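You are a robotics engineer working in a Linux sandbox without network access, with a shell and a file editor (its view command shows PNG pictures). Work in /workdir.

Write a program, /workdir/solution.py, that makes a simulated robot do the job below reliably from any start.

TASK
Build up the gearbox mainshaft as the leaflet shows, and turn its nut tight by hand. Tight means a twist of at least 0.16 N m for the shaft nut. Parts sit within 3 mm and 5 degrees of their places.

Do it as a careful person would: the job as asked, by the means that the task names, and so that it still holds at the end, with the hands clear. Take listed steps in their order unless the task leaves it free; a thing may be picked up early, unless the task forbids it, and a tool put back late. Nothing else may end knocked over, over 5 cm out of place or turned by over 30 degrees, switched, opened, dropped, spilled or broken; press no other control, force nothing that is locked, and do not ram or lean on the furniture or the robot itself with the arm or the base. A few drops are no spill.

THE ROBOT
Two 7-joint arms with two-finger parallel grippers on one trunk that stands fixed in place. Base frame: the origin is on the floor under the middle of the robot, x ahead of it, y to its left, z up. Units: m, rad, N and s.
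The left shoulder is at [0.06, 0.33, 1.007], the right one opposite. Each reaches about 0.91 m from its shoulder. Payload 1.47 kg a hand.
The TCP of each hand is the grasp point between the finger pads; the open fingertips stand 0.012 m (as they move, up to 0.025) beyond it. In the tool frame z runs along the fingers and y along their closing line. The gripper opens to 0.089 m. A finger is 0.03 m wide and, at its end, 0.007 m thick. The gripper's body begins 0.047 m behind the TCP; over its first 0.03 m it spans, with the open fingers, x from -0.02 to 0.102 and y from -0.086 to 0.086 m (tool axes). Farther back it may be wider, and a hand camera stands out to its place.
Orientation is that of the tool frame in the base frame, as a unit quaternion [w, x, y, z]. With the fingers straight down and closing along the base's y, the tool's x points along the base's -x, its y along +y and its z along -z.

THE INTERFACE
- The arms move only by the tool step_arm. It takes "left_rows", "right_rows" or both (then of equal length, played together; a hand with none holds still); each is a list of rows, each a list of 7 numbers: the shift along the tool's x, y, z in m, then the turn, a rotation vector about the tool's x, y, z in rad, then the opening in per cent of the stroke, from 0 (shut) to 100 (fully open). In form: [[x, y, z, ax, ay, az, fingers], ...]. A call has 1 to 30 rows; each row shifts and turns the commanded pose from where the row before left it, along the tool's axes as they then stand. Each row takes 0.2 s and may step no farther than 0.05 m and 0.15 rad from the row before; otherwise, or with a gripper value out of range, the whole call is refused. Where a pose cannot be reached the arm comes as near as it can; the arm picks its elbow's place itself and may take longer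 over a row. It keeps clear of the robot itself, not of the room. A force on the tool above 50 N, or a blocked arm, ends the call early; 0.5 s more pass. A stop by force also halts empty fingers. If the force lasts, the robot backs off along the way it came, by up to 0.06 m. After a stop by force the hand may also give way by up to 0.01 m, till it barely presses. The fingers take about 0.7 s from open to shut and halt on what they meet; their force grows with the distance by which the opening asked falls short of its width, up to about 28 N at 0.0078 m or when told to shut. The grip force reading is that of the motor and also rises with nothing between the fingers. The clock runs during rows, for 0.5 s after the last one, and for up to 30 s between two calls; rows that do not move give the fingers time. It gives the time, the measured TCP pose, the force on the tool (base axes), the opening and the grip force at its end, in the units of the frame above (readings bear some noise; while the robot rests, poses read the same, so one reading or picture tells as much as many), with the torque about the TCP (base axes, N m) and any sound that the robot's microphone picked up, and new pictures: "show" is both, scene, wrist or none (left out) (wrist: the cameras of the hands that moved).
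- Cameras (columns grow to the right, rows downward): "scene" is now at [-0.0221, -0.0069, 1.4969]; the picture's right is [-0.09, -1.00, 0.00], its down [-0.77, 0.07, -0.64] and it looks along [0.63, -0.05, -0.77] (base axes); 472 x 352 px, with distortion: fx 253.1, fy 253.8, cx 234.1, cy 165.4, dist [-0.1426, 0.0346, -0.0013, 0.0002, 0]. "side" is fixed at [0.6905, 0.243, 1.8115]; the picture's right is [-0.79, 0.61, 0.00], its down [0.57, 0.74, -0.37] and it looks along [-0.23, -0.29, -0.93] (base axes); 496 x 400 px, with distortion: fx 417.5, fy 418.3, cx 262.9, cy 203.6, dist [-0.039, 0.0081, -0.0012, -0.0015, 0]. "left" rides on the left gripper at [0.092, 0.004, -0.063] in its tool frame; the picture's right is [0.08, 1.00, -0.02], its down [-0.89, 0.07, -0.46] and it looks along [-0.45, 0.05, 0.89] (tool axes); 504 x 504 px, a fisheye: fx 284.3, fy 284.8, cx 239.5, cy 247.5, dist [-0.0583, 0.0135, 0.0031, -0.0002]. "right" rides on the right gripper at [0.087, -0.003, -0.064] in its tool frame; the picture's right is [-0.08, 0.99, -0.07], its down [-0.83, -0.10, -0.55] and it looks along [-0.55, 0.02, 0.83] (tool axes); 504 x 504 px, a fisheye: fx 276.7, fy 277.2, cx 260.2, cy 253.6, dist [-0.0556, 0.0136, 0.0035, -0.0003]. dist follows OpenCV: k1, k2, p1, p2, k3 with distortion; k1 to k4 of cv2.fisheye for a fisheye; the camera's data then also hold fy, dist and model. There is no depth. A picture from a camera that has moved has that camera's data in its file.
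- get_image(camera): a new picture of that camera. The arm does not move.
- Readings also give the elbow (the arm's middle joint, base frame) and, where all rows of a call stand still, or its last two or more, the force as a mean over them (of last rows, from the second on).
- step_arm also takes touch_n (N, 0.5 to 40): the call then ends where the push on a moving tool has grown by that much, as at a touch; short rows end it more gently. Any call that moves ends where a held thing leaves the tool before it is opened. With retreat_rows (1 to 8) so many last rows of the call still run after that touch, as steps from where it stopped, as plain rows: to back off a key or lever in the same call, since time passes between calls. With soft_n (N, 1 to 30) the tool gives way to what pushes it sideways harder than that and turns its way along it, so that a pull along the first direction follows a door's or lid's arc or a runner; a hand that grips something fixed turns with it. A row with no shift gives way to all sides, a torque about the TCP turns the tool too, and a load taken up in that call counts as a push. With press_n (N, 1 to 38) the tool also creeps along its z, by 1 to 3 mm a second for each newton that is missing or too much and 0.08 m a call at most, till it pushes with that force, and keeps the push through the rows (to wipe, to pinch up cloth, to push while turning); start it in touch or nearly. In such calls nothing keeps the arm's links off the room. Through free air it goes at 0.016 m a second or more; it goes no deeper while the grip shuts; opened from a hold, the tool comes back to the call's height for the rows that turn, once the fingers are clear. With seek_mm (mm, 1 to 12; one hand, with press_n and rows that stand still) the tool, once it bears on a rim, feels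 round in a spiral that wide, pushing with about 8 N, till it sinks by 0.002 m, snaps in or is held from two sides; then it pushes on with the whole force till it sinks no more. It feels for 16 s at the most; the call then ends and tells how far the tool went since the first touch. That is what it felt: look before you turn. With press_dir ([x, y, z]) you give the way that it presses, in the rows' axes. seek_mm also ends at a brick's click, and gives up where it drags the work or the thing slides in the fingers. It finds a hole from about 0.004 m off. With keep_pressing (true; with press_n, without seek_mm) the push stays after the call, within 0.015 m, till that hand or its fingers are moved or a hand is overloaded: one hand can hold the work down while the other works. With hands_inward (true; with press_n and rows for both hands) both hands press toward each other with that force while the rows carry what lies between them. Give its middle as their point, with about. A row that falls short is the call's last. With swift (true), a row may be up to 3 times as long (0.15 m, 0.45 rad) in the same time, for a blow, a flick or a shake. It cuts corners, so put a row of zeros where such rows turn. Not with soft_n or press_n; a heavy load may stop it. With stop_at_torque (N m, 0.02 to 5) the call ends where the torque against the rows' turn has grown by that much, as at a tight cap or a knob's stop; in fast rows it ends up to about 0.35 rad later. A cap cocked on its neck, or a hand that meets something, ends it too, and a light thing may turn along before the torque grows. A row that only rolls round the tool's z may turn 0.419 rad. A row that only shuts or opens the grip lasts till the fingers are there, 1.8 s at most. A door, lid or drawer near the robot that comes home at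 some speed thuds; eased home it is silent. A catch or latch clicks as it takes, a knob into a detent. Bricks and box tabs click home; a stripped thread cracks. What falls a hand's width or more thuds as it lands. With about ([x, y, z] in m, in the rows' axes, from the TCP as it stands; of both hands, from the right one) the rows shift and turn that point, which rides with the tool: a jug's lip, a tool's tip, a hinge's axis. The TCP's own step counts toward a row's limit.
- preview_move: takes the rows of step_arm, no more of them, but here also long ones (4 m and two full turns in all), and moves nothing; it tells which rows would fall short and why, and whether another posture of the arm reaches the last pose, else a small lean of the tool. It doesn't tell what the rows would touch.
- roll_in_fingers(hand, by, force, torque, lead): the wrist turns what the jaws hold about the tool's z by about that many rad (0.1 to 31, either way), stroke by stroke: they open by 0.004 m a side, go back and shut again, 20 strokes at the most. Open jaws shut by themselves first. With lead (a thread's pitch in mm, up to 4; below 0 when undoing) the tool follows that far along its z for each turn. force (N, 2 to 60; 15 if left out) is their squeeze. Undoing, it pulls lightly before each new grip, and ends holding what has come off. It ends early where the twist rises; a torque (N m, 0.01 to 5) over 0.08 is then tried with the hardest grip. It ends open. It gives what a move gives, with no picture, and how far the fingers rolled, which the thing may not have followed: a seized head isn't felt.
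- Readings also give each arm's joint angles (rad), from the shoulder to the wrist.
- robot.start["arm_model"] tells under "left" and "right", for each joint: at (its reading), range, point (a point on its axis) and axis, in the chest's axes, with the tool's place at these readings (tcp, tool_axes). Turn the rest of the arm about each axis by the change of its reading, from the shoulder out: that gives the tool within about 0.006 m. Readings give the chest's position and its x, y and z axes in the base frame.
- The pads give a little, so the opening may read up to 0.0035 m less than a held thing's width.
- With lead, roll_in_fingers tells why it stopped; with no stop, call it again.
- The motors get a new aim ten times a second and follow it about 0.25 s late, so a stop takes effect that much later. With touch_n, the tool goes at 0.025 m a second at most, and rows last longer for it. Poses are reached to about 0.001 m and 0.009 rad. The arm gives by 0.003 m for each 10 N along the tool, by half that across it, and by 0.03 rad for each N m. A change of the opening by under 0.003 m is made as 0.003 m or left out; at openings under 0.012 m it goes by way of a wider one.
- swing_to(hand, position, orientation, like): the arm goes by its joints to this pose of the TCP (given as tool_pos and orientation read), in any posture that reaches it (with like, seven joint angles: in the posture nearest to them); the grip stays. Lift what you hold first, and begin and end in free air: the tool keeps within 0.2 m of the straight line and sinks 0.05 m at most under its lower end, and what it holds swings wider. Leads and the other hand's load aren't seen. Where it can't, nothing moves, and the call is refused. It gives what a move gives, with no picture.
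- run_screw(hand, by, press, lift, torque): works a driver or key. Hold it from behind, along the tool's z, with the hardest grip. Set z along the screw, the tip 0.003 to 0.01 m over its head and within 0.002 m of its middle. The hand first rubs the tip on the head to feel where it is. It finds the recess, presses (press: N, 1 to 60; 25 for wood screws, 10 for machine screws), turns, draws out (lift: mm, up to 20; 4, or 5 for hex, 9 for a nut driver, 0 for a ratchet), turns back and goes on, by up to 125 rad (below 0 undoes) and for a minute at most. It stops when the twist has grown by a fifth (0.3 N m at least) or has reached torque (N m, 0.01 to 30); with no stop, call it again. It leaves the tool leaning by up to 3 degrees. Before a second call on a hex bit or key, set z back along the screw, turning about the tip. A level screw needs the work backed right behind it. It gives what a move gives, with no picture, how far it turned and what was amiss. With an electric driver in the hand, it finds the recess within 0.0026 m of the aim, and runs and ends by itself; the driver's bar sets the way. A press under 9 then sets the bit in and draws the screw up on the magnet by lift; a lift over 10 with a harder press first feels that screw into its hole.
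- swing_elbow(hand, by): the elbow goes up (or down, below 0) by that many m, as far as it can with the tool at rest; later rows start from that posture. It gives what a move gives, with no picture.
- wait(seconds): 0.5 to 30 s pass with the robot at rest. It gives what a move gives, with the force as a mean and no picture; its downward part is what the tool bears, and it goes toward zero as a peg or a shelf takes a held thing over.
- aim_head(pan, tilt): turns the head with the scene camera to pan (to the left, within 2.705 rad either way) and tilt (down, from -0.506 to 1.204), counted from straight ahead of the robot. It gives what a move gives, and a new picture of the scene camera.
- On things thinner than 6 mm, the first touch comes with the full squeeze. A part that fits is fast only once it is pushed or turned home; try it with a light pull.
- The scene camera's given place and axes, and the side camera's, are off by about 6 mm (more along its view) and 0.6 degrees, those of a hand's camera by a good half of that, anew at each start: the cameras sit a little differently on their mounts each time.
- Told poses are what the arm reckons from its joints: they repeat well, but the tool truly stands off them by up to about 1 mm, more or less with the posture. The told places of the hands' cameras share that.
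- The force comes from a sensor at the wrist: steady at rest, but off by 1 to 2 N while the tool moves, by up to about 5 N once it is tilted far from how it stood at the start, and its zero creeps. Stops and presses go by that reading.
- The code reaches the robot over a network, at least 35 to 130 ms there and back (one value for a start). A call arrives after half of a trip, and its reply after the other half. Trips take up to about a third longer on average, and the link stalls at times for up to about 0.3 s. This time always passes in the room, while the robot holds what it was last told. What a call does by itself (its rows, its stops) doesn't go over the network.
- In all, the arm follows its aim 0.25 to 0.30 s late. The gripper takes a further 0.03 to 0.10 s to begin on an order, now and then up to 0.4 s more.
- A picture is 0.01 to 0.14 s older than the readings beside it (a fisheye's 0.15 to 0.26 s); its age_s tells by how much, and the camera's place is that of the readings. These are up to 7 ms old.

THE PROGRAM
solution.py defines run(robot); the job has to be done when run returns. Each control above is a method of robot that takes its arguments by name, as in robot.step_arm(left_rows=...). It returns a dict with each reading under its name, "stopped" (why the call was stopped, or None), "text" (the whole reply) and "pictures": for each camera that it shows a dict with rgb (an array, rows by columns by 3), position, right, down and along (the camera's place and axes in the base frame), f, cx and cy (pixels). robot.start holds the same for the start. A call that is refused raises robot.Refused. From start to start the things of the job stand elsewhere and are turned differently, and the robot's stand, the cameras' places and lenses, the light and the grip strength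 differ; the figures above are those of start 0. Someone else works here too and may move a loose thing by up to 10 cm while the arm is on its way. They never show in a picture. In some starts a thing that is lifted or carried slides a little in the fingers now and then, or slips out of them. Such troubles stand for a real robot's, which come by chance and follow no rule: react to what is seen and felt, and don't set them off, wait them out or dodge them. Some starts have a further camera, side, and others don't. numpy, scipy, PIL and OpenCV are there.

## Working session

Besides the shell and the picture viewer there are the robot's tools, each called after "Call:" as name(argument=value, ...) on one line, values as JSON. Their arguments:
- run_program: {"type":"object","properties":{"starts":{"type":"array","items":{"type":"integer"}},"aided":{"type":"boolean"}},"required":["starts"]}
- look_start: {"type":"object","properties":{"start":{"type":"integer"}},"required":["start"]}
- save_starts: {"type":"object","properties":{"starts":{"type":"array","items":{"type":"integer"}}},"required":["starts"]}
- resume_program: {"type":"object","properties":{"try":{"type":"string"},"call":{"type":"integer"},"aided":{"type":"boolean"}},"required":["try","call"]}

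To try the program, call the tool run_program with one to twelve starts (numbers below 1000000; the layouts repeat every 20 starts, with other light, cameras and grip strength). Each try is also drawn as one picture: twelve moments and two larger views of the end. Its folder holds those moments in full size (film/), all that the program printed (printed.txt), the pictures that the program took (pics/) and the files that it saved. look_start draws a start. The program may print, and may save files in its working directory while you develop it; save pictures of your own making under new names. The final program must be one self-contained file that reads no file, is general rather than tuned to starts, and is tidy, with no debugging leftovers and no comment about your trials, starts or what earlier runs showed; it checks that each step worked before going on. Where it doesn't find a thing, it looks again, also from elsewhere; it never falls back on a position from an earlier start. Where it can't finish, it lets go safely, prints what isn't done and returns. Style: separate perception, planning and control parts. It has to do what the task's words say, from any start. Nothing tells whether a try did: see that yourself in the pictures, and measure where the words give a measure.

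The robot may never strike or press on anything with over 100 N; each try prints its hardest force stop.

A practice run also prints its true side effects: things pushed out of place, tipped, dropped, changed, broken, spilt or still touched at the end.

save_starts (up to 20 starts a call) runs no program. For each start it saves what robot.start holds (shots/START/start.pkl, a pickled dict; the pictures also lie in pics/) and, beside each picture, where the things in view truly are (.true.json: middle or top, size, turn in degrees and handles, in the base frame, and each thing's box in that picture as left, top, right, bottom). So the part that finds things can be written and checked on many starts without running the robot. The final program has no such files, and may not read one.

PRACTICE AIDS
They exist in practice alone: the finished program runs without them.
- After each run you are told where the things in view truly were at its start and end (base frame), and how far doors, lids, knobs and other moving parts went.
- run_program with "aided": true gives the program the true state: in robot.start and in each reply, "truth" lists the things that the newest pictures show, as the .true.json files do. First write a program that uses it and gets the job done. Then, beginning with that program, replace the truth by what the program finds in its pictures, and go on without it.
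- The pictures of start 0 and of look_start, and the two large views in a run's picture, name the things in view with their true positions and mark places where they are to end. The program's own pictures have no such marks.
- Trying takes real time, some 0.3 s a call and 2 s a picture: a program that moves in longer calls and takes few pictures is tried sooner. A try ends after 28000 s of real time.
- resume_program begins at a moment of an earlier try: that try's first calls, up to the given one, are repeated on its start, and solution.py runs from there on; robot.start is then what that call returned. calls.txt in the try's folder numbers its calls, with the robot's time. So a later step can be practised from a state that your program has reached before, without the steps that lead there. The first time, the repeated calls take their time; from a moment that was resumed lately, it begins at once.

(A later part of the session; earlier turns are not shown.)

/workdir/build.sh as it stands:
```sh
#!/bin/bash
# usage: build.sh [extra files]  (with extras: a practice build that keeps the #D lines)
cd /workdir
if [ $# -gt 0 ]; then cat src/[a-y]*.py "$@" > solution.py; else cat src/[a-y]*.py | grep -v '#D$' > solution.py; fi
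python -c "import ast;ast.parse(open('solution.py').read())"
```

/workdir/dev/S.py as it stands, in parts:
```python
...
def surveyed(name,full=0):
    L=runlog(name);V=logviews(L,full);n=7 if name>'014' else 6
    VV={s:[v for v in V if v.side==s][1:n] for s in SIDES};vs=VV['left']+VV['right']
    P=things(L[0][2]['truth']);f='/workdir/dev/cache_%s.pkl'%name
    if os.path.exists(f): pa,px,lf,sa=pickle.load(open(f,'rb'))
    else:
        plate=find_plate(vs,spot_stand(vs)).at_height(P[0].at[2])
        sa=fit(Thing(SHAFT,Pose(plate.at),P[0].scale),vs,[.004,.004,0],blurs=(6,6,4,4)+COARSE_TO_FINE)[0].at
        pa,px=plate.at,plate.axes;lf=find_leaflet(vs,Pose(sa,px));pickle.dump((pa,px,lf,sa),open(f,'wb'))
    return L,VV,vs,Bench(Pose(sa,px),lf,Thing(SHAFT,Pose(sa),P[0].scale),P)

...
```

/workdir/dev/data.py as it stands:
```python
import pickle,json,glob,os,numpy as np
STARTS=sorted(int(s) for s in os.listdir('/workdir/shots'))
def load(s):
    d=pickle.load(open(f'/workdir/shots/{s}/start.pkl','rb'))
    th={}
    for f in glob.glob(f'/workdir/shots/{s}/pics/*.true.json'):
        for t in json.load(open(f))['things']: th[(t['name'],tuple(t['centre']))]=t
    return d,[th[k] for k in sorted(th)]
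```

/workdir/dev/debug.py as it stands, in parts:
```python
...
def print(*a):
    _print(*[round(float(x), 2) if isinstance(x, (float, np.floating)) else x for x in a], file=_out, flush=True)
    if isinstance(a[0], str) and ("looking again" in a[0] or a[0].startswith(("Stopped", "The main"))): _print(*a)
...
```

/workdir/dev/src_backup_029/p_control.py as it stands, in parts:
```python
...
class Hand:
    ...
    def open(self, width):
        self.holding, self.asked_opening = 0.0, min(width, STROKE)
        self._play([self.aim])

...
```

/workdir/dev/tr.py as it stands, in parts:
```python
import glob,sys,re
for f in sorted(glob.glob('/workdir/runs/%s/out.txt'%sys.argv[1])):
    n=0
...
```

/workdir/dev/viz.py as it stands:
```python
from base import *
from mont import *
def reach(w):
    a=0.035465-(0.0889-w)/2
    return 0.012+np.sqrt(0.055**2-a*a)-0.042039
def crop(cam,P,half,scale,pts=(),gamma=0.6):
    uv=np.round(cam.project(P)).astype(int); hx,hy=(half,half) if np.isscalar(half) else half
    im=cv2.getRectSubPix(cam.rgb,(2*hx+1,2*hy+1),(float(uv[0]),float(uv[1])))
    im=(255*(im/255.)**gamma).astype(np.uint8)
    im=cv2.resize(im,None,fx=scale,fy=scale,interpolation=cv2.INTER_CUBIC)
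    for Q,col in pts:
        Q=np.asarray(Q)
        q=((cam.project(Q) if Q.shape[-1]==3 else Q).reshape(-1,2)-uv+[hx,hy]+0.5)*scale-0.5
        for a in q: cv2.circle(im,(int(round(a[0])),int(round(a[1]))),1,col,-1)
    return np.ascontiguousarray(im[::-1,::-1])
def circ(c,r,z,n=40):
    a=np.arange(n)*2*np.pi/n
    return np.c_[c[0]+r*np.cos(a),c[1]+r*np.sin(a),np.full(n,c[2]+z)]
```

Call:
run_program(starts=[405,407,408,409,410,411,413,414,417,418,419,412])

```text
start 405: the program ran to its end; ended at 736 s after 291 calls; force stops 0; side effects: none; picture: runs/030_start405/film.png
truly, at the start (base frame, m): large bearing middle [0.447, 0.251, 0.749], turned -162.0 degrees; large gear middle [0.408, 0.085, 0.754], turned -100.0 degrees; synchro hub middle [0.403, -0.054, 0.754], turned 130.0 degrees; medium gear middle [0.435, -0.156, 0.753], turned 15.0 degrees; bronze spacer middle [0.322, 0.426, 0.748], turned 15.0 degrees; small gear middle [0.492, -0.082, 0.749], turned -35.0 degrees; small bearing middle [0.335, 0.054, 0.748], turned 108.0 degrees; synchro ring middle [0.589, -0.27, 0.746], turned 168.0 degrees; synchro ring middle [0.495, -0.365, 0.746], turned 100.0 degrees; shaft nut middle [0.609, -0.18, 0.748], turned 97.0 degrees
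truly, at the end (base frame, m): large bearing middle [0.509, 0.009, 0.778], turned 173.0 degrees; large gear middle [0.509, 0.009, 0.797], turned -111.0 degrees; synchro hub middle [0.508, 0.009, 0.821], turned 137.0 degrees; medium gear middle [0.508, 0.009, 0.843], turned 42.0 degrees; bronze spacer middle [0.508, 0.008, 0.859], turned -55.0 degrees; small gear middle [0.508, 0.008, 0.871], turned -55.0 degrees; small bearing middle [0.508, 0.009, 0.884], turned 98.0 degrees; synchro ring middle [0.509, 0.009, 0.809], turned -146.0 degrees; synchro ring middle [0.508, 0.009, 0.832], turned 145.0 degrees; shaft nut middle [0.508, 0.009, 0.896], turned 74.0 degrees
synchro ring: it slipped out of the fingers; looking again
The mainshaft is built up and its nut is tight.

start 407: the program ran to its end; ended at 753 s after 304 calls; force stops 0; side effects: none; picture: runs/030_start407/film.png
truly, at the start (base frame, m): large bearing middle [0.372, -0.18, 0.744], turned 36.0 degrees; large gear middle [0.309, 0.308, 0.749], turned 30.0 degrees; synchro hub middle [0.462, -0.158, 0.748], turned 76.0 degrees; medium gear middle [0.436, 0.317, 0.747], turned 37.0 degrees; bronze spacer middle [0.556, -0.277, 0.742], turned 144.0 degrees; small gear middle [0.429, -0.273, 0.743], turned -131.0 degrees; small bearing middle [0.363, -0.05, 0.742], turned 107.0 degrees; synchro ring middle [0.431, 0.226, 0.74], turned 172.0 degrees; synchro ring middle [0.402, 0.405, 0.74], turned -124.0 degrees; shaft nut middle [0.515, 0.477, 0.743], turned 111.0 degrees; mainshaft leaflet middle [0.637, 0.161, 0.862], turned -77.0 degrees
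truly, at the end (base frame, m): large bearing middle [0.457, 0.094, 0.772], turned 119.0 degrees; large gear middle [0.456, 0.094, 0.791], turned -49.0 degrees; synchro hub middle [0.457, 0.094, 0.814], turned 138.0 degrees; medium gear middle [0.457, 0.094, 0.836], turned -2.0 degrees; bronze spacer middle [0.457, 0.094, 0.852], turned -169.0 degrees; small gear middle [0.457, 0.094, 0.864], turned -1.0 degrees; small bearing middle [0.457, 0.093, 0.876], turned 130.0 degrees; synchro ring middle [0.457, 0.094, 0.803], turned 148.0 degrees; synchro ring middle [0.457, 0.094, 0.826], turned 157.0 degrees; shaft nut middle [0.457, 0.094, 0.889], turned -49.0 degrees
synchro ring: the fingers did not close on it; looking again
The mainshaft is built up and its nut is tight.

start 408: the program ran to its end; ended at 691 s after 257 calls; force stops 0; side effects: none; picture: runs/030_start408/film.png
truly, at the start (base frame, m): large bearing middle [0.372, 0.117, 0.75], turned 85.0 degrees; large gear middle [0.609, -0.044, 0.755], turned -103.0 degrees; synchro hub middle [0.405, 0.339, 0.754], turned 165.0 degrees; medium gear middle [0.444, -0.056, 0.753], turned -168.0 degrees; bronze spacer middle [0.435, 0.129, 0.748], turned 139.0 degrees; small gear middle [0.568, -0.13, 0.749], turned -60.0 degrees; small bearing middle [0.45, -0.284, 0.748], turned 19.0 degrees; synchro ring middle [0.641, -0.335, 0.746], turned 34.0 degrees; synchro ring middle [0.608, -0.188, 0.746], turned 173.0 degrees; shaft nut middle [0.533, 0.156, 0.749], turned 159.0 degrees; mainshaft leaflet middle [0.745, 0.113, 0.881], turned -77.0 degrees
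truly, at the end (base frame, m): large bearing middle [0.527, 0.064, 0.778], turned -53.0 degrees; large gear middle [0.527, 0.063, 0.798], turned -124.0 degrees; synchro hub middle [0.527, 0.064, 0.822], turned 56.0 degrees; medium gear middle [0.526, 0.064, 0.844], turned -162.0 degrees; bronze spacer middle [0.526, 0.064, 0.86], turned 126.0 degrees; small gear middle [0.527, 0.064, 0.872], turned -42.0 degrees; small bearing middle [0.526, 0.064, 0.885], turned 69.0 degrees; synchro ring middle [0.527, 0.064, 0.833], turned 83.0 degrees; synchro ring middle [0.526, 0.064, 0.81], turned -137.0 degrees; shaft nut middle [0.526, 0.064, 0.897], turned -119.0 degrees
The mainshaft is built up and its nut is tight.

start 409: the program ran to its end; ended at 715 s after 276 calls; force stops 0; side effects: none; picture: runs/030_start409/film.png
truly, at the start (base frame, m): large bearing middle [0.684, 0.317, 0.748], turned 11.0 degrees; large gear middle [0.345, 0.222, 0.754], turned 1.0 degrees; synchro hub middle [0.422, -0.116, 0.753], turned -46.0 degrees; medium gear middle [0.561, -0.264, 0.752], turned -9.0 degrees; bronze spacer middle [0.526, -0.105, 0.747], turned 165.0 degrees; small gear middle [0.492, -0.212, 0.748], turned 33.0 degrees; small bearing middle [0.58, -0.083, 0.747], turned 13.0 degrees; synchro ring middle [0.383, -0.052, 0.745], turned -132.0 degrees; synchro ring middle [0.43, 0.131, 0.745], turned -123.0 degrees; shaft nut middle [0.417, 0.344, 0.747], turned 22.0 degrees
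truly, at the end (base frame, m): large bearing middle [0.514, 0.017, 0.777], turned 31.0 degrees; large gear middle [0.514, 0.017, 0.796], turned -68.0 degrees; synchro hub middle [0.513, 0.018, 0.82], turned -55.0 degrees; medium gear middle [0.514, 0.018, 0.842], turned 30.0 degrees; bronze spacer middle [0.514, 0.018, 0.859], turned -177.0 degrees; small gear middle [0.514, 0.018, 0.871], turned 66.0 degrees; small bearing middle [0.514, 0.018, 0.883], turned 33.0 degrees; synchro ring middle [0.514, 0.018, 0.832], turned -122.0 degrees; synchro ring middle [0.514, 0.018, 0.809], turned -121.0 degrees; shaft nut middle [0.514, 0.018, 0.896], turned 51.0 degrees
small gear: it may not be home; looking again
The mainshaft is built up and its nut is tight.

start 410: the program ran to its end; ended at 923 s after 375 calls; force stops 0; side effects: none; picture: runs/030_start410/film.png
truly, at the start (base frame, m): large bearing middle [0.508, 0.086, 0.747], turned -96.0 degrees; large gear middle [0.353, -0.213, 0.752], turned 10.0 degrees; synchro hub middle [0.404, 0.053, 0.751], turned -161.0 degrees; medium gear middle [0.346, -0.012, 0.75], turned 90.0 degrees; bronze spacer middle [0.375, -0.338, 0.745], turned -83.0 degrees; small gear middle [0.498, 0.006, 0.746], turned -105.0 degrees; small bearing middle [0.328, -0.118, 0.745], turned 12.0 degrees; synchro ring middle [0.319, -0.376, 0.743], turned 110.0 degrees; synchro ring middle [0.518, 0.29, 0.743], turned -54.0 degrees; shaft nut middle [0.481, -0.362, 0.746], turned 149.0 degrees; mainshaft leaflet middle [0.664, -0.065, 0.878], turned -92.0 degrees
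truly, at the end (base frame, m): large bearing middle [0.459, -0.083, 0.777], turned -123.0 degrees; large gear middle [0.459, -0.083, 0.797], turned 52.0 degrees; synchro hub middle [0.46, -0.082, 0.822], turned -142.0 degrees; medium gear middle [0.46, -0.082, 0.846], turned 91.0 degrees; bronze spacer middle [0.46, -0.082, 0.863], turned -13.0 degrees; small gear middle [0.46, -0.082, 0.876], turned -100.0 degrees; small bearing middle [0.46, -0.083, 0.889], turned 21.0 degrees; synchro ring middle [0.46, -0.083, 0.81], turned -148.0 degrees; synchro ring middle [0.46, -0.083, 0.834], turned -114.0 degrees; shaft nut middle [0.46, -0.083, 0.902], turned -57.0 degrees
synchro hub: it slipped out of the fingers; looking again
small gear: it slipped out of the fingers; looking again
The mainshaft is built up and its nut is tight.

start 411: the program ran to its end; ended at 874 s after 368 calls; force stops 0; side effects: none; picture: runs/030_start411/film.png
truly, at the start (base frame, m): large bearing middle [0.545, 0.122, 0.744], turned 137.0 degrees; large gear middle [0.365, -0.286, 0.75], turned -148.0 degrees; synchro hub middle [0.421, -0.162, 0.749], turned -21.0 degrees; medium gear middle [0.351, 0.369, 0.748], turned -156.0 degrees; bronze spacer middle [0.428, 0.124, 0.743], turned -136.0 degrees; small gear middle [0.371, 0.053, 0.744], turned 100.0 degrees; small bearing middle [0.317, -0.412, 0.743], turned 78.0 degrees; synchro ring middle [0.519, -0.142, 0.741], turned 71.0 degrees; synchro ring middle [0.518, 0.368, 0.741], turned 134.0 degrees; shaft nut middle [0.521, -0.248, 0.743], turned -51.0 degrees
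truly, at the end (base frame, m): large bearing middle [0.489, -0.055, 0.773], turned 82.0 degrees; large gear middle [0.49, -0.055, 0.793], turned -82.0 degrees; synchro hub middle [0.489, -0.055, 0.818], turned 29.0 degrees; medium gear middle [0.49, -0.055, 0.84], turned 64.0 degrees; bronze spacer middle [0.49, -0.055, 0.857], turned -167.0 degrees; small gear middle [0.489, -0.054, 0.869], turned 82.0 degrees; small bearing middle [0.49, -0.055, 0.882], turned -168.0 degrees; synchro ring middle [0.489, -0.055, 0.829], turned 134.0 degrees; synchro ring middle [0.489, -0.055, 0.806], turned -147.0 degrees; shaft nut middle [0.489, -0.055, 0.895], turned 37.0 degrees
synchro ring: it slipped out of the fingers; looking again
synchro hub: it is no longer where it was; looking again
synchro ring: it slipped out of the fingers; looking again
The mainshaft is built up and its nut is tight.

start 413: the program ran to its end; ended at 721 s after 299 calls; force stops 0; side effects: none; picture: runs/030_start413/film.png
truly, at the start (base frame, m): large bearing middle [0.401, 0.325, 0.756], turned 94.0 degrees; large gear middle [0.427, 0.106, 0.761], turned 15.0 degrees; synchro hub middle [0.332, 0.059, 0.76], turned -50.0 degrees; medium gear middle [0.381, -0.057, 0.759], turned -39.0 degrees; bronze spacer middle [0.545, -0.227, 0.754], turned 161.0 degrees; small gear middle [0.456, -0.128, 0.755], turned 7.0 degrees; small bearing middle [0.456, -0.295, 0.754], turned 117.0 degrees; synchro ring middle [0.375, -0.239, 0.752], turned 136.0 degrees; synchro ring middle [0.403, 0.23, 0.752], turned 175.0 degrees; shaft nut middle [0.665, 0.311, 0.755], turned -9.0 degrees; mainshaft leaflet middle [0.674, 0.012, 0.886], turned -85.0 degrees
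truly, at the end (base frame, m): large bearing middle [0.481, -0.005, 0.785], turned 145.0 degrees; large gear middle [0.481, -0.005, 0.806], turned -7.0 degrees; synchro hub middle [0.48, -0.005, 0.831], turned -76.0 degrees; medium gear middle [0.481, -0.005, 0.854], turned -28.0 degrees; bronze spacer middle [0.481, -0.004, 0.871], turned -168.0 degrees; small gear middle [0.481, -0.005, 0.884], turned 26.0 degrees; small bearing middle [0.481, -0.005, 0.896], turned 157.0 degrees; synchro ring middle [0.481, -0.005, 0.843], turned -155.0 degrees; synchro ring middle [0.481, -0.005, 0.819], turned 100.0 degrees; shaft nut middle [0.481, -0.005, 0.91], turned -140.0 degrees
small bearing: it is no longer where it was; looking again
The mainshaft is built up and its nut is tight.

start 414: the program ran to its end; ended at 725 s after 298 calls; force stops 0; side effects: none; picture: runs/030_start414/film.png
truly, at the start (base frame, m): large bearing middle [0.413, -0.086, 0.752], turned 71.0 degrees; large gear middle [0.382, -0.244, 0.757], turned -18.0 degrees; synchro hub middle [0.623, -0.138, 0.757], turned 72.0 degrees; medium gear middle [0.652, 0.093, 0.756], turned 78.0 degrees; bronze spacer middle [0.429, -0.441, 0.751], turned 97.0 degrees; small gear middle [0.589, 0.214, 0.752], turned 55.0 degrees; small bearing middle [0.495, -0.138, 0.751], turned 104.0 degrees; synchro ring middle [0.522, 0.073, 0.749], turned -86.0 degrees; synchro ring middle [0.492, 0.292, 0.749], turned 41.0 degrees; shaft nut middle [0.61, -0.245, 0.751], turned -108.0 degrees
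truly, at the end (base frame, m): large bearing middle [0.555, -0.027, 0.781], turned 76.0 degrees; large gear middle [0.554, -0.027, 0.8], turned 4.0 degrees; synchro hub middle [0.555, -0.027, 0.824], turned 26.0 degrees; medium gear middle [0.555, -0.027, 0.846], turned 59.0 degrees; bronze spacer middle [0.555, -0.027, 0.862], turned 152.0 degrees; small gear middle [0.555, -0.027, 0.874], turned 25.0 degrees; small bearing middle [0.554, -0.027, 0.887], turned 123.0 degrees; synchro ring middle [0.555, -0.028, 0.835], turned -108.0 degrees; synchro ring middle [0.554, -0.027, 0.812], turned -26.0 degrees; shaft nut middle [0.554, -0.027, 0.899], turned -134.0 degrees
The mainshaft is built up and its nut is tight.

start 417: the program ran to its end; ended at 728 s after 299 calls; force stops 0; side effects: none; picture: runs/030_start417/film.png
truly, at the start (base frame, m): large bearing middle [0.495, -0.493, 0.746], turned -71.0 degrees; large gear middle [0.595, -0.273, 0.752], turned -118.0 degrees; synchro hub middle [0.524, -0.074, 0.751], turned -68.0 degrees; medium gear middle [0.642, 0.152, 0.75], turned -72.0 degrees; bronze spacer middle [0.678, 0.047, 0.745], turned 93.0 degrees; small gear middle [0.654, -0.418, 0.746], turned -126.0 degrees; small bearing middle [0.71, 0.168, 0.745], turned -34.0 degrees; synchro ring middle [0.58, 0.047, 0.743], turned -84.0 degrees; synchro ring middle [0.671, -0.215, 0.743], turned -120.0 degrees; shaft nut middle [0.482, -0.297, 0.745], turned -7.0 degrees
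truly, at the end (base frame, m): large bearing middle [0.615, -0.117, 0.775], turned 9.0 degrees; large gear middle [0.615, -0.117, 0.795], turned -74.0 degrees; synchro hub middle [0.615, -0.116, 0.819], turned -43.0 degrees; medium gear middle [0.615, -0.116, 0.841], turned -98.0 degrees; bronze spacer middle [0.615, -0.116, 0.857], turned 82.0 degrees; small gear middle [0.615, -0.117, 0.87], turned -95.0 degrees; small bearing middle [0.615, -0.117, 0.882], turned -64.0 degrees; synchro ring middle [0.615, -0.116, 0.807], turned -69.0 degrees; synchro ring middle [0.615, -0.117, 0.83], turned -90.0 degrees; shaft nut middle [0.615, -0.117, 0.895], turned -146.0 degrees
The mainshaft is built up and its nut is tight.

start 418: the program ran to its end; ended at 685 s after 283 calls; force stops 0; side effects: none; picture: runs/030_start418/film.png
truly, at the start (base frame, m): large bearing middle [0.489, 0.121, 0.754], turned -31.0 degrees; large gear middle [0.541, -0.095, 0.76], turned 136.0 degrees; synchro hub middle [0.385, 0.092, 0.759], turned 127.0 degrees; medium gear middle [0.424, 0.236, 0.758], turned -150.0 degrees; bronze spacer middle [0.528, 0.271, 0.753], turned -98.0 degrees; small gear middle [0.386, -0.17, 0.754], turned -160.0 degrees; small bearing middle [0.588, -0.198, 0.753], turned -43.0 degrees; synchro ring middle [0.434, -0.099, 0.751], turned -178.0 degrees; synchro ring middle [0.334, 0.23, 0.751], turned -106.0 degrees; shaft nut middle [0.463, -0.309, 0.753], turned -87.0 degrees
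truly, at the end (base frame, m): large bearing middle [0.499, 0.0, 0.784], turned -92.0 degrees; large gear middle [0.499, 0.0, 0.804], turned 155.0 degrees; synchro hub middle [0.498, 0.001, 0.829], turned 110.0 degrees; medium gear middle [0.499, 0.0, 0.852], turned 171.0 degrees; bronze spacer middle [0.499, 0.0, 0.868], turned -136.0 degrees; small gear middle [0.499, 0.001, 0.881], turned -102.0 degrees; small bearing middle [0.499, 0.001, 0.894], turned -14.0 degrees; synchro ring middle [0.499, 0.001, 0.817], turned -131.0 degrees; synchro ring middle [0.498, 0.001, 0.841], turned -176.0 degrees; shaft nut middle [0.498, 0.001, 0.907], turned 74.0 degrees
small gear: it is no longer where it was; looking again
The mainshaft is built up and its nut is tight.

start 419: the program ran to its end; ended at 810 s after 318 calls; force stops 0; side effects: none; picture: runs/030_start419/film.png
truly, at the start (base frame, m): large bearing middle [0.411, -0.102, 0.747], turned 149.0 degrees; large gear middle [0.612, -0.141, 0.752], turned 75.0 degrees; synchro hub middle [0.362, -0.044, 0.752], turned -140.0 degrees; medium gear middle [0.628, -0.28, 0.75], turned -57.0 degrees; bronze spacer middle [0.469, 0.096, 0.745], turned 134.0 degrees; small gear middle [0.541, -0.253, 0.746], turned -170.0 degrees; small bearing middle [0.346, 0.068, 0.745], turned 18.0 degrees; synchro ring middle [0.432, 0.021, 0.743], turned -73.0 degrees; synchro ring middle [0.375, 0.328, 0.743], turned -82.0 degrees; shaft nut middle [0.465, 0.208, 0.746], turned 113.0 degrees
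truly, at the end (base frame, m): large bearing middle [0.529, -0.016, 0.777], turned 142.0 degrees; large gear middle [0.529, -0.016, 0.797], turned 125.0 degrees; synchro hub middle [0.53, -0.016, 0.822], turned -99.0 degrees; medium gear middle [0.53, -0.016, 0.845], turned -27.0 degrees; bronze spacer middle [0.53, -0.016, 0.862], turned 114.0 degrees; small gear middle [0.529, -0.015, 0.875], turned -144.0 degrees; small bearing middle [0.53, -0.016, 0.888], turned 0.0 degrees; synchro ring middle [0.53, -0.016, 0.834], turned -65.0 degrees; synchro ring middle [0.53, -0.016, 0.81], turned -176.0 degrees; shaft nut middle [0.529, -0.016, 0.901], turned 44.0 degrees
large gear: it is no longer where it was; looking again
large gear: it slipped out of the fingers; looking again
The mainshaft is built up and its nut is tight.

start 412: the program ran to its end; ended at 832 s after 355 calls; force stops 0; side effects: none; picture: runs/030_start412/film.png
truly, at the start (base frame, m): large bearing middle [0.485, 0.162, 0.755], turned -98.0 degrees; large gear middle [0.368, -0.238, 0.76], turned -63.0 degrees; synchro hub middle [0.544, -0.397, 0.76], turned 85.0 degrees; medium gear middle [0.363, 0.004, 0.758], turned 90.0 degrees; bronze spacer middle [0.445, 0.033, 0.754], turned -56.0 degrees; small gear middle [0.518, 0.081, 0.755], turned 72.0 degrees; small bearing middle [0.377, -0.066, 0.754], turned 54.0 degrees; synchro ring middle [0.554, -0.176, 0.752], turned 110.0 degrees; synchro ring middle [0.704, 0.192, 0.752], turned 109.0 degrees; shaft nut middle [0.449, -0.322, 0.754], turned -138.0 degrees; mainshaft leaflet middle [0.714, -0.084, 0.88], turned -87.0 degrees
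truly, at the end (base frame, m): large bearing middle [0.491, -0.097, 0.784], turned -121.0 degrees; large gear middle [0.491, -0.097, 0.805], turned -28.0 degrees; synchro hub middle [0.491, -0.097, 0.829], turned 149.0 degrees; medium gear middle [0.491, -0.097, 0.852], turned 80.0 degrees; bronze spacer middle [0.491, -0.097, 0.869], turned -76.0 degrees; small gear middle [0.49, -0.097, 0.882], turned 43.0 degrees; small bearing middle [0.491, -0.097, 0.894], turned 53.0 degrees; synchro ring middle [0.49, -0.097, 0.817], turned -150.0 degrees; synchro ring middle [0.491, -0.097, 0.841], turned 91.0 degrees; shaft nut middle [0.49, -0.097, 0.908], turned 69.0 degrees
large bearing: it slipped out of the fingers; looking again
large gear: it is no longer where it was; looking again
small gear: it slipped out of the fingers; looking again
The mainshaft is built up and its nut is tight.
```

View /workdir/runs/030_start419/film.png

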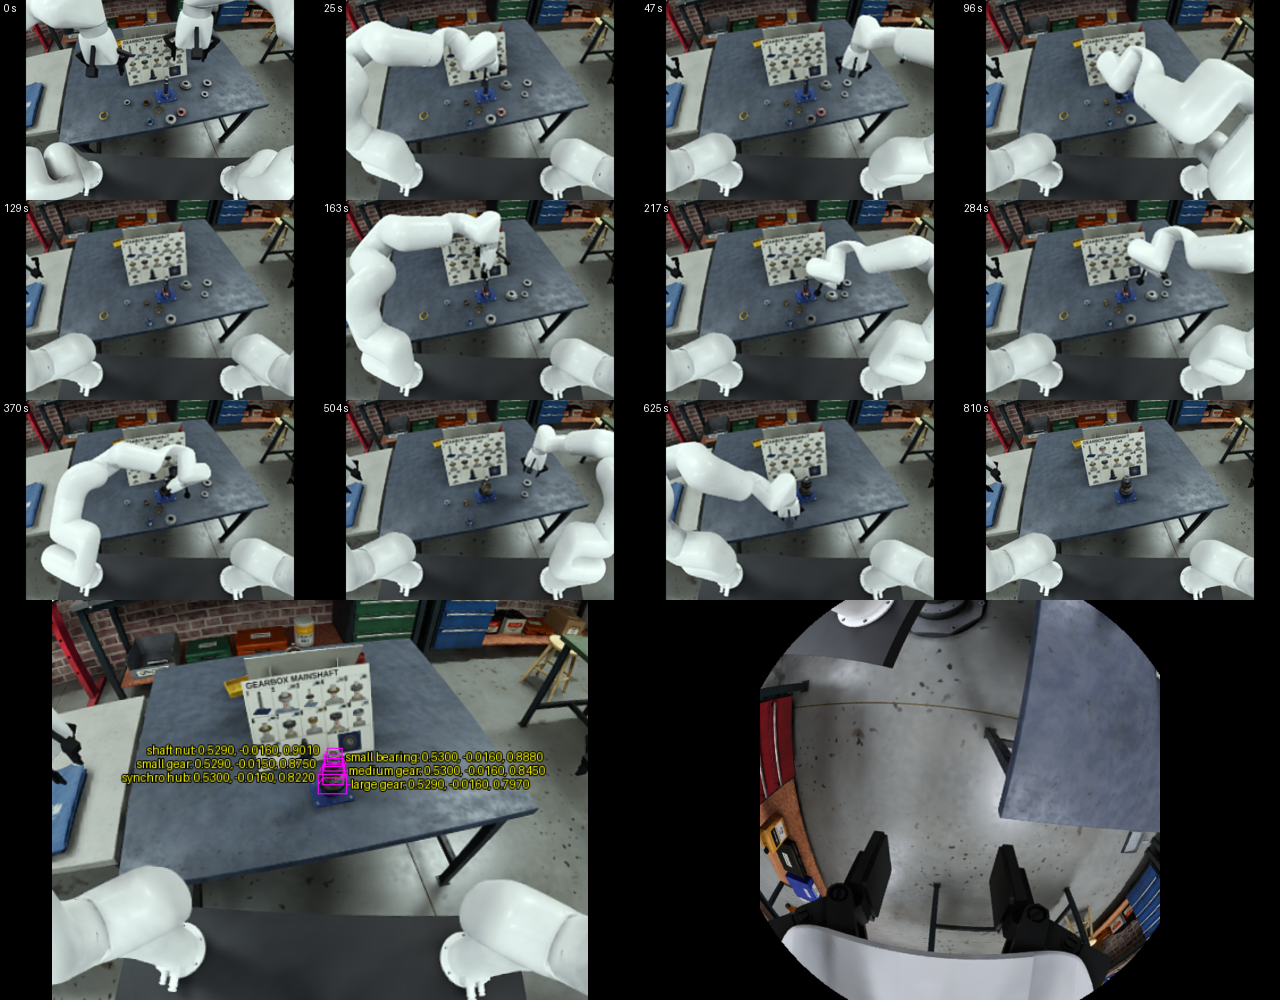

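```bash
cd /workdir/runs/030_start419; ls . film; ls pics | tail -8; tail -14 calls.txt | cut -c1-260; cat printed.txt
```

```text
.:
calls.txt
film
film.png
pics
printed.txt
solution.py

film:
00_0s.png
01_25s.png
02_47s.png
03_96s.png
04_129s.png
05_163s.png
06_217s.png
07_284s.png
08_370s.png
09_504s.png
10_625s.png
11_810s.png
337_left.json
337_left.png
344_left.json
344_left.png
346_left.json
346_left.png
361_left.json
361_left.png
305 664.5 s step_arm
306 665.7 s step_arm
307 667.7 s step_arm
308 670.0 s step_arm
309 670.8 s step_arm
310 672.6 s step_arm
311 733.5 s roll_in_fingers
312 789.0 s roll_in_fingers
313 800.7 s roll_in_fingers
314 802.1 s step_arm
315 803.1 s step_arm
316 803.9 s step_arm
317 808.8 s step_arm
318 810.2 s swing_to
large gear: it is no longer where it was; looking again
large gear: it slipped out of the fingers; looking again
The mainshaft is built up and its nut is tight.
```

```bash
cd /workdir/dev && cat > mont.py <<'E'
import sys,glob,json,numpy as np,cv2
from PIL import Image
from S import *
tiles=[]
for d in sorted(glob.glob('/workdir/runs/%s'%sys.argv[1])):
    fs=sorted(glob.glob(d+'/pics/*_left.json')+glob.glob(d+'/pics/*_right.json'),key=lambda f:int(f.split('/')[-1].split('_')[0]))
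    f=fs[-1]
    im=np.array(Image.open(f[:-4]+'png').convert('RGB'))[150:450,130:370]
    im=cv2.resize((255*(im/255.)**0.7).astype(np.uint8),None,fx=1.3,fy=1.3,interpolation=cv2.INTER_CUBIC)
    cv2.putText(im,d.split('start')[-1],(5,20),0,0.7,(255,255,0),2)
    tiles.append(im)
while len(tiles)%4: tiles.append(tiles[0]*0)
Image.fromarray(np.vstack([np.hstack(tiles[i:i+4]) for i in range(0,len(tiles),4)])).save('/workdir/dev/'+sys.argv[2])
E
python mont.py '030*' stacks030.png
```

```text
Traceback (most recent call last):
  File "/workdir/dev/mont.py", line 3, in <module>
    from S import *
  File "/workdir/dev/S.py", line 5, in <module>
    from mont import mont
ImportError: cannot import name 'mont' from 'mont' (/workdir/dev/mont.py)
```

View /workdir/dev/stacks030.png

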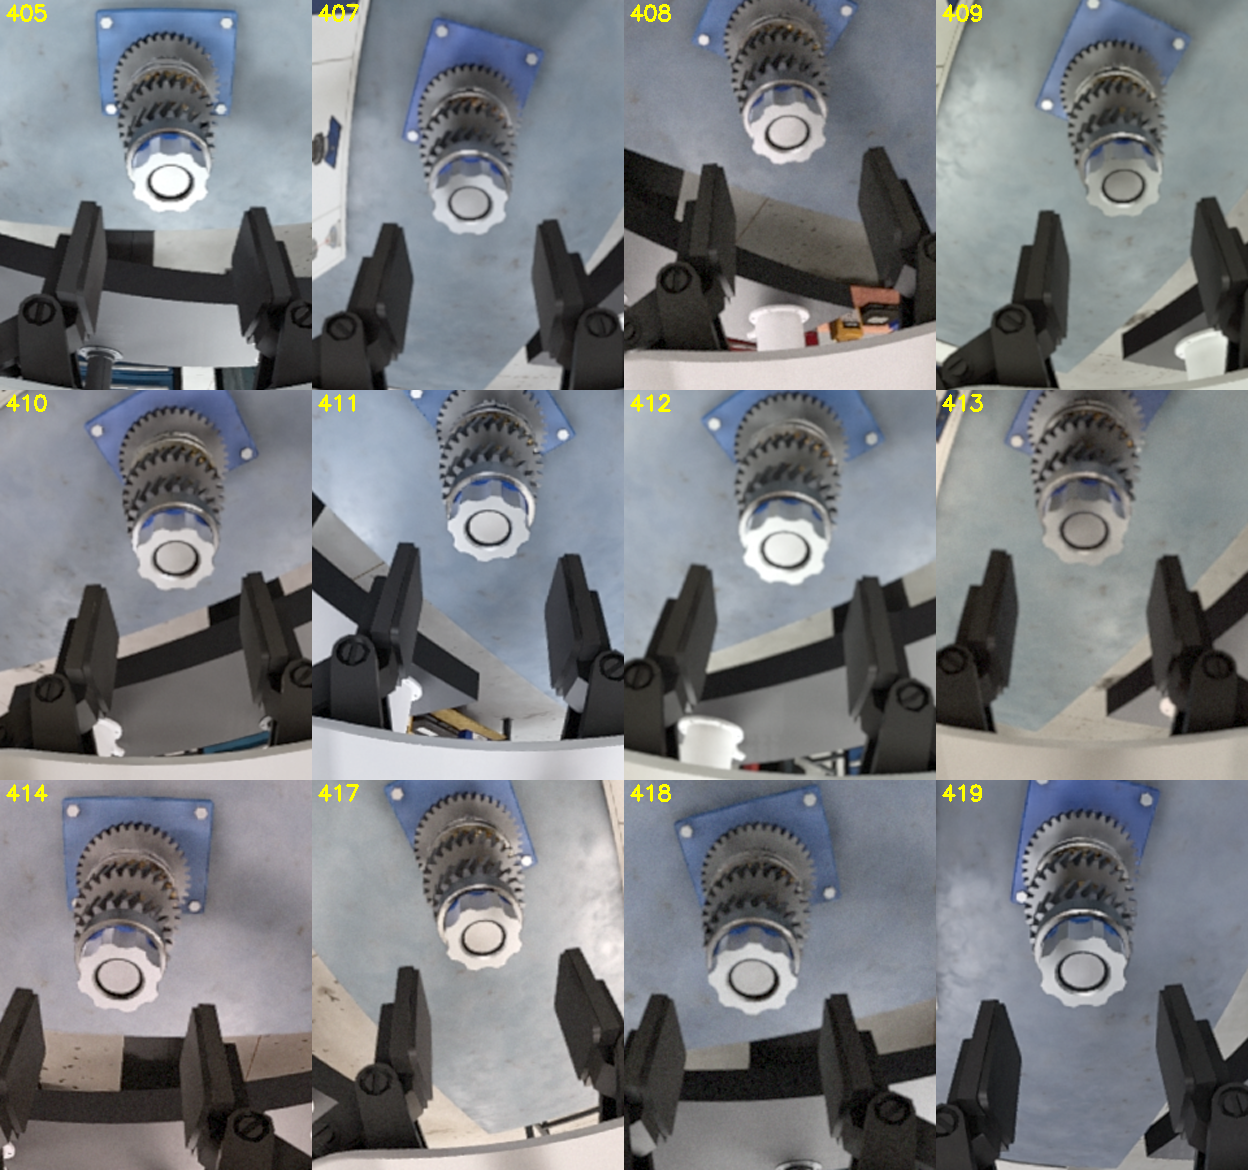

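```bash
cd /workdir/dev && mv mont.py stacks.py && sed -i '/^from S import/d' stacks.py && cat > mont.py <<'E'
import numpy as np
from PIL import Image
def mont(tiles, cols=4, out='/workdir/m.png'):
    tiles=[np.asarray(t) for t in tiles]
    while len(tiles)%cols: tiles.append(tiles[0]*0)
    Image.fromarray(np.vstack([np.hstack(tiles[i:i+cols]) for i in range(0,len(tiles),cols)])).save(out)
E
cd .. && cp solution.py dev/final_030.py && cat > solution.py <<'E'
import numpy as np
def run(robot):
    s=robot.start
    side=min(("left","right"),key=lambda k:s[k+"_tool_pos"][2])
    def go(rows,**k): return robot.step_arm(**{side+"_rows":rows},**k)
    def nut(r): return [(t["centre"],{k:v for k,v in t.items() if "turn" in k or "yaw" in k or k=="tilt"}) for t in r.get("truth") or [] if t["name"]=="shaft nut"]
    r=go([[0,0,0,0,0,0,0]]*3,show="wrist"); t0=r[side+"_wrist_torque"][2]; print("gripped",nut(r),t0)
    print([(t["name"],t["tilt"]) for t in r["truth"]])
    for i in range(10):
        r=go([[0,0,0,0,0,0.008,0],[0,0,0,0,0,0,0]],show="wrist")
        t=r[side+"_wrist_torque"][2]-t0
        print(i,"twist %.3f"%t,nut(r)[0][1] if nut(r) else None)
        if abs(t)>0.3: break
E
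```

```text
(no output)
```

Call:
resume_program(try="030_start419", call=313, aided=true)

```text
start 419: the program ran to its end; ended at 805 s after 4 calls; force stops 0; side effects: gs nut is still touched; picture: runs/031_start419/film.png
truly, at the start (base frame, m): large bearing middle [0.411, -0.102, 0.747], turned 149.0 degrees; large gear middle [0.612, -0.141, 0.752], turned 75.0 degrees; synchro hub middle [0.362, -0.044, 0.752], turned -140.0 degrees; medium gear middle [0.628, -0.28, 0.75], turned -57.0 degrees; bronze spacer middle [0.469, 0.096, 0.745], turned 134.0 degrees; small gear middle [0.541, -0.253, 0.746], turned -170.0 degrees; small bearing middle [0.346, 0.068, 0.745], turned 18.0 degrees; synchro ring middle [0.432, 0.021, 0.743], turned -73.0 degrees; synchro ring middle [0.375, 0.328, 0.743], turned -82.0 degrees; shaft nut middle [0.465, 0.208, 0.746], turned 113.0 degrees
truly, at the end (base frame, m): large bearing middle [0.529, -0.016, 0.777], turned 142.0 degrees; large gear middle [0.529, -0.016, 0.797], turned 125.0 degrees; synchro hub middle [0.53, -0.016, 0.822], turned -99.0 degrees; medium gear middle [0.53, -0.016, 0.845], turned -27.0 degrees; bronze spacer middle [0.53, -0.016, 0.862], turned 114.0 degrees; small gear middle [0.529, -0.015, 0.875], turned -144.0 degrees; small bearing middle [0.53, -0.016, 0.888], turned 0.0 degrees; synchro ring middle [0.53, -0.016, 0.834], turned -65.0 degrees; synchro ring middle [0.53, -0.016, 0.81], turned -176.0 degrees; shaft nut middle [0.529, -0.016, 0.901], turned 44.0 degrees; mainshaft leaflet middle [0.736, 0.052, 0.862], turned -74.0 degrees
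gripped [([0.529, -0.016, 0.901], {'yaw': 44.0, 'tilt': 0})] 0.01
[('large bearing', 0), ('large gear', 0), ('synchro hub', 0), ('medium gear', 0), ('bronze spacer', 0), ('small gear', 0), ('small bearing', 0), ('synchro ring', 0), ('synchro ring', 0), ('shaft nut', 0), ('mainshaft leaflet', 0)]
0 twist 0.220 {'yaw': 44.0, 'tilt': 0}
1 twist 0.230 {'yaw': 44.0, 'tilt': 0}
2 twist 0.340 {'yaw': 44.0, 'tilt': 0}
```

```bash
cd /workdir && ./build.sh && cmp solution.py dev/final_030.py && echo restored
```

```text
restored
```

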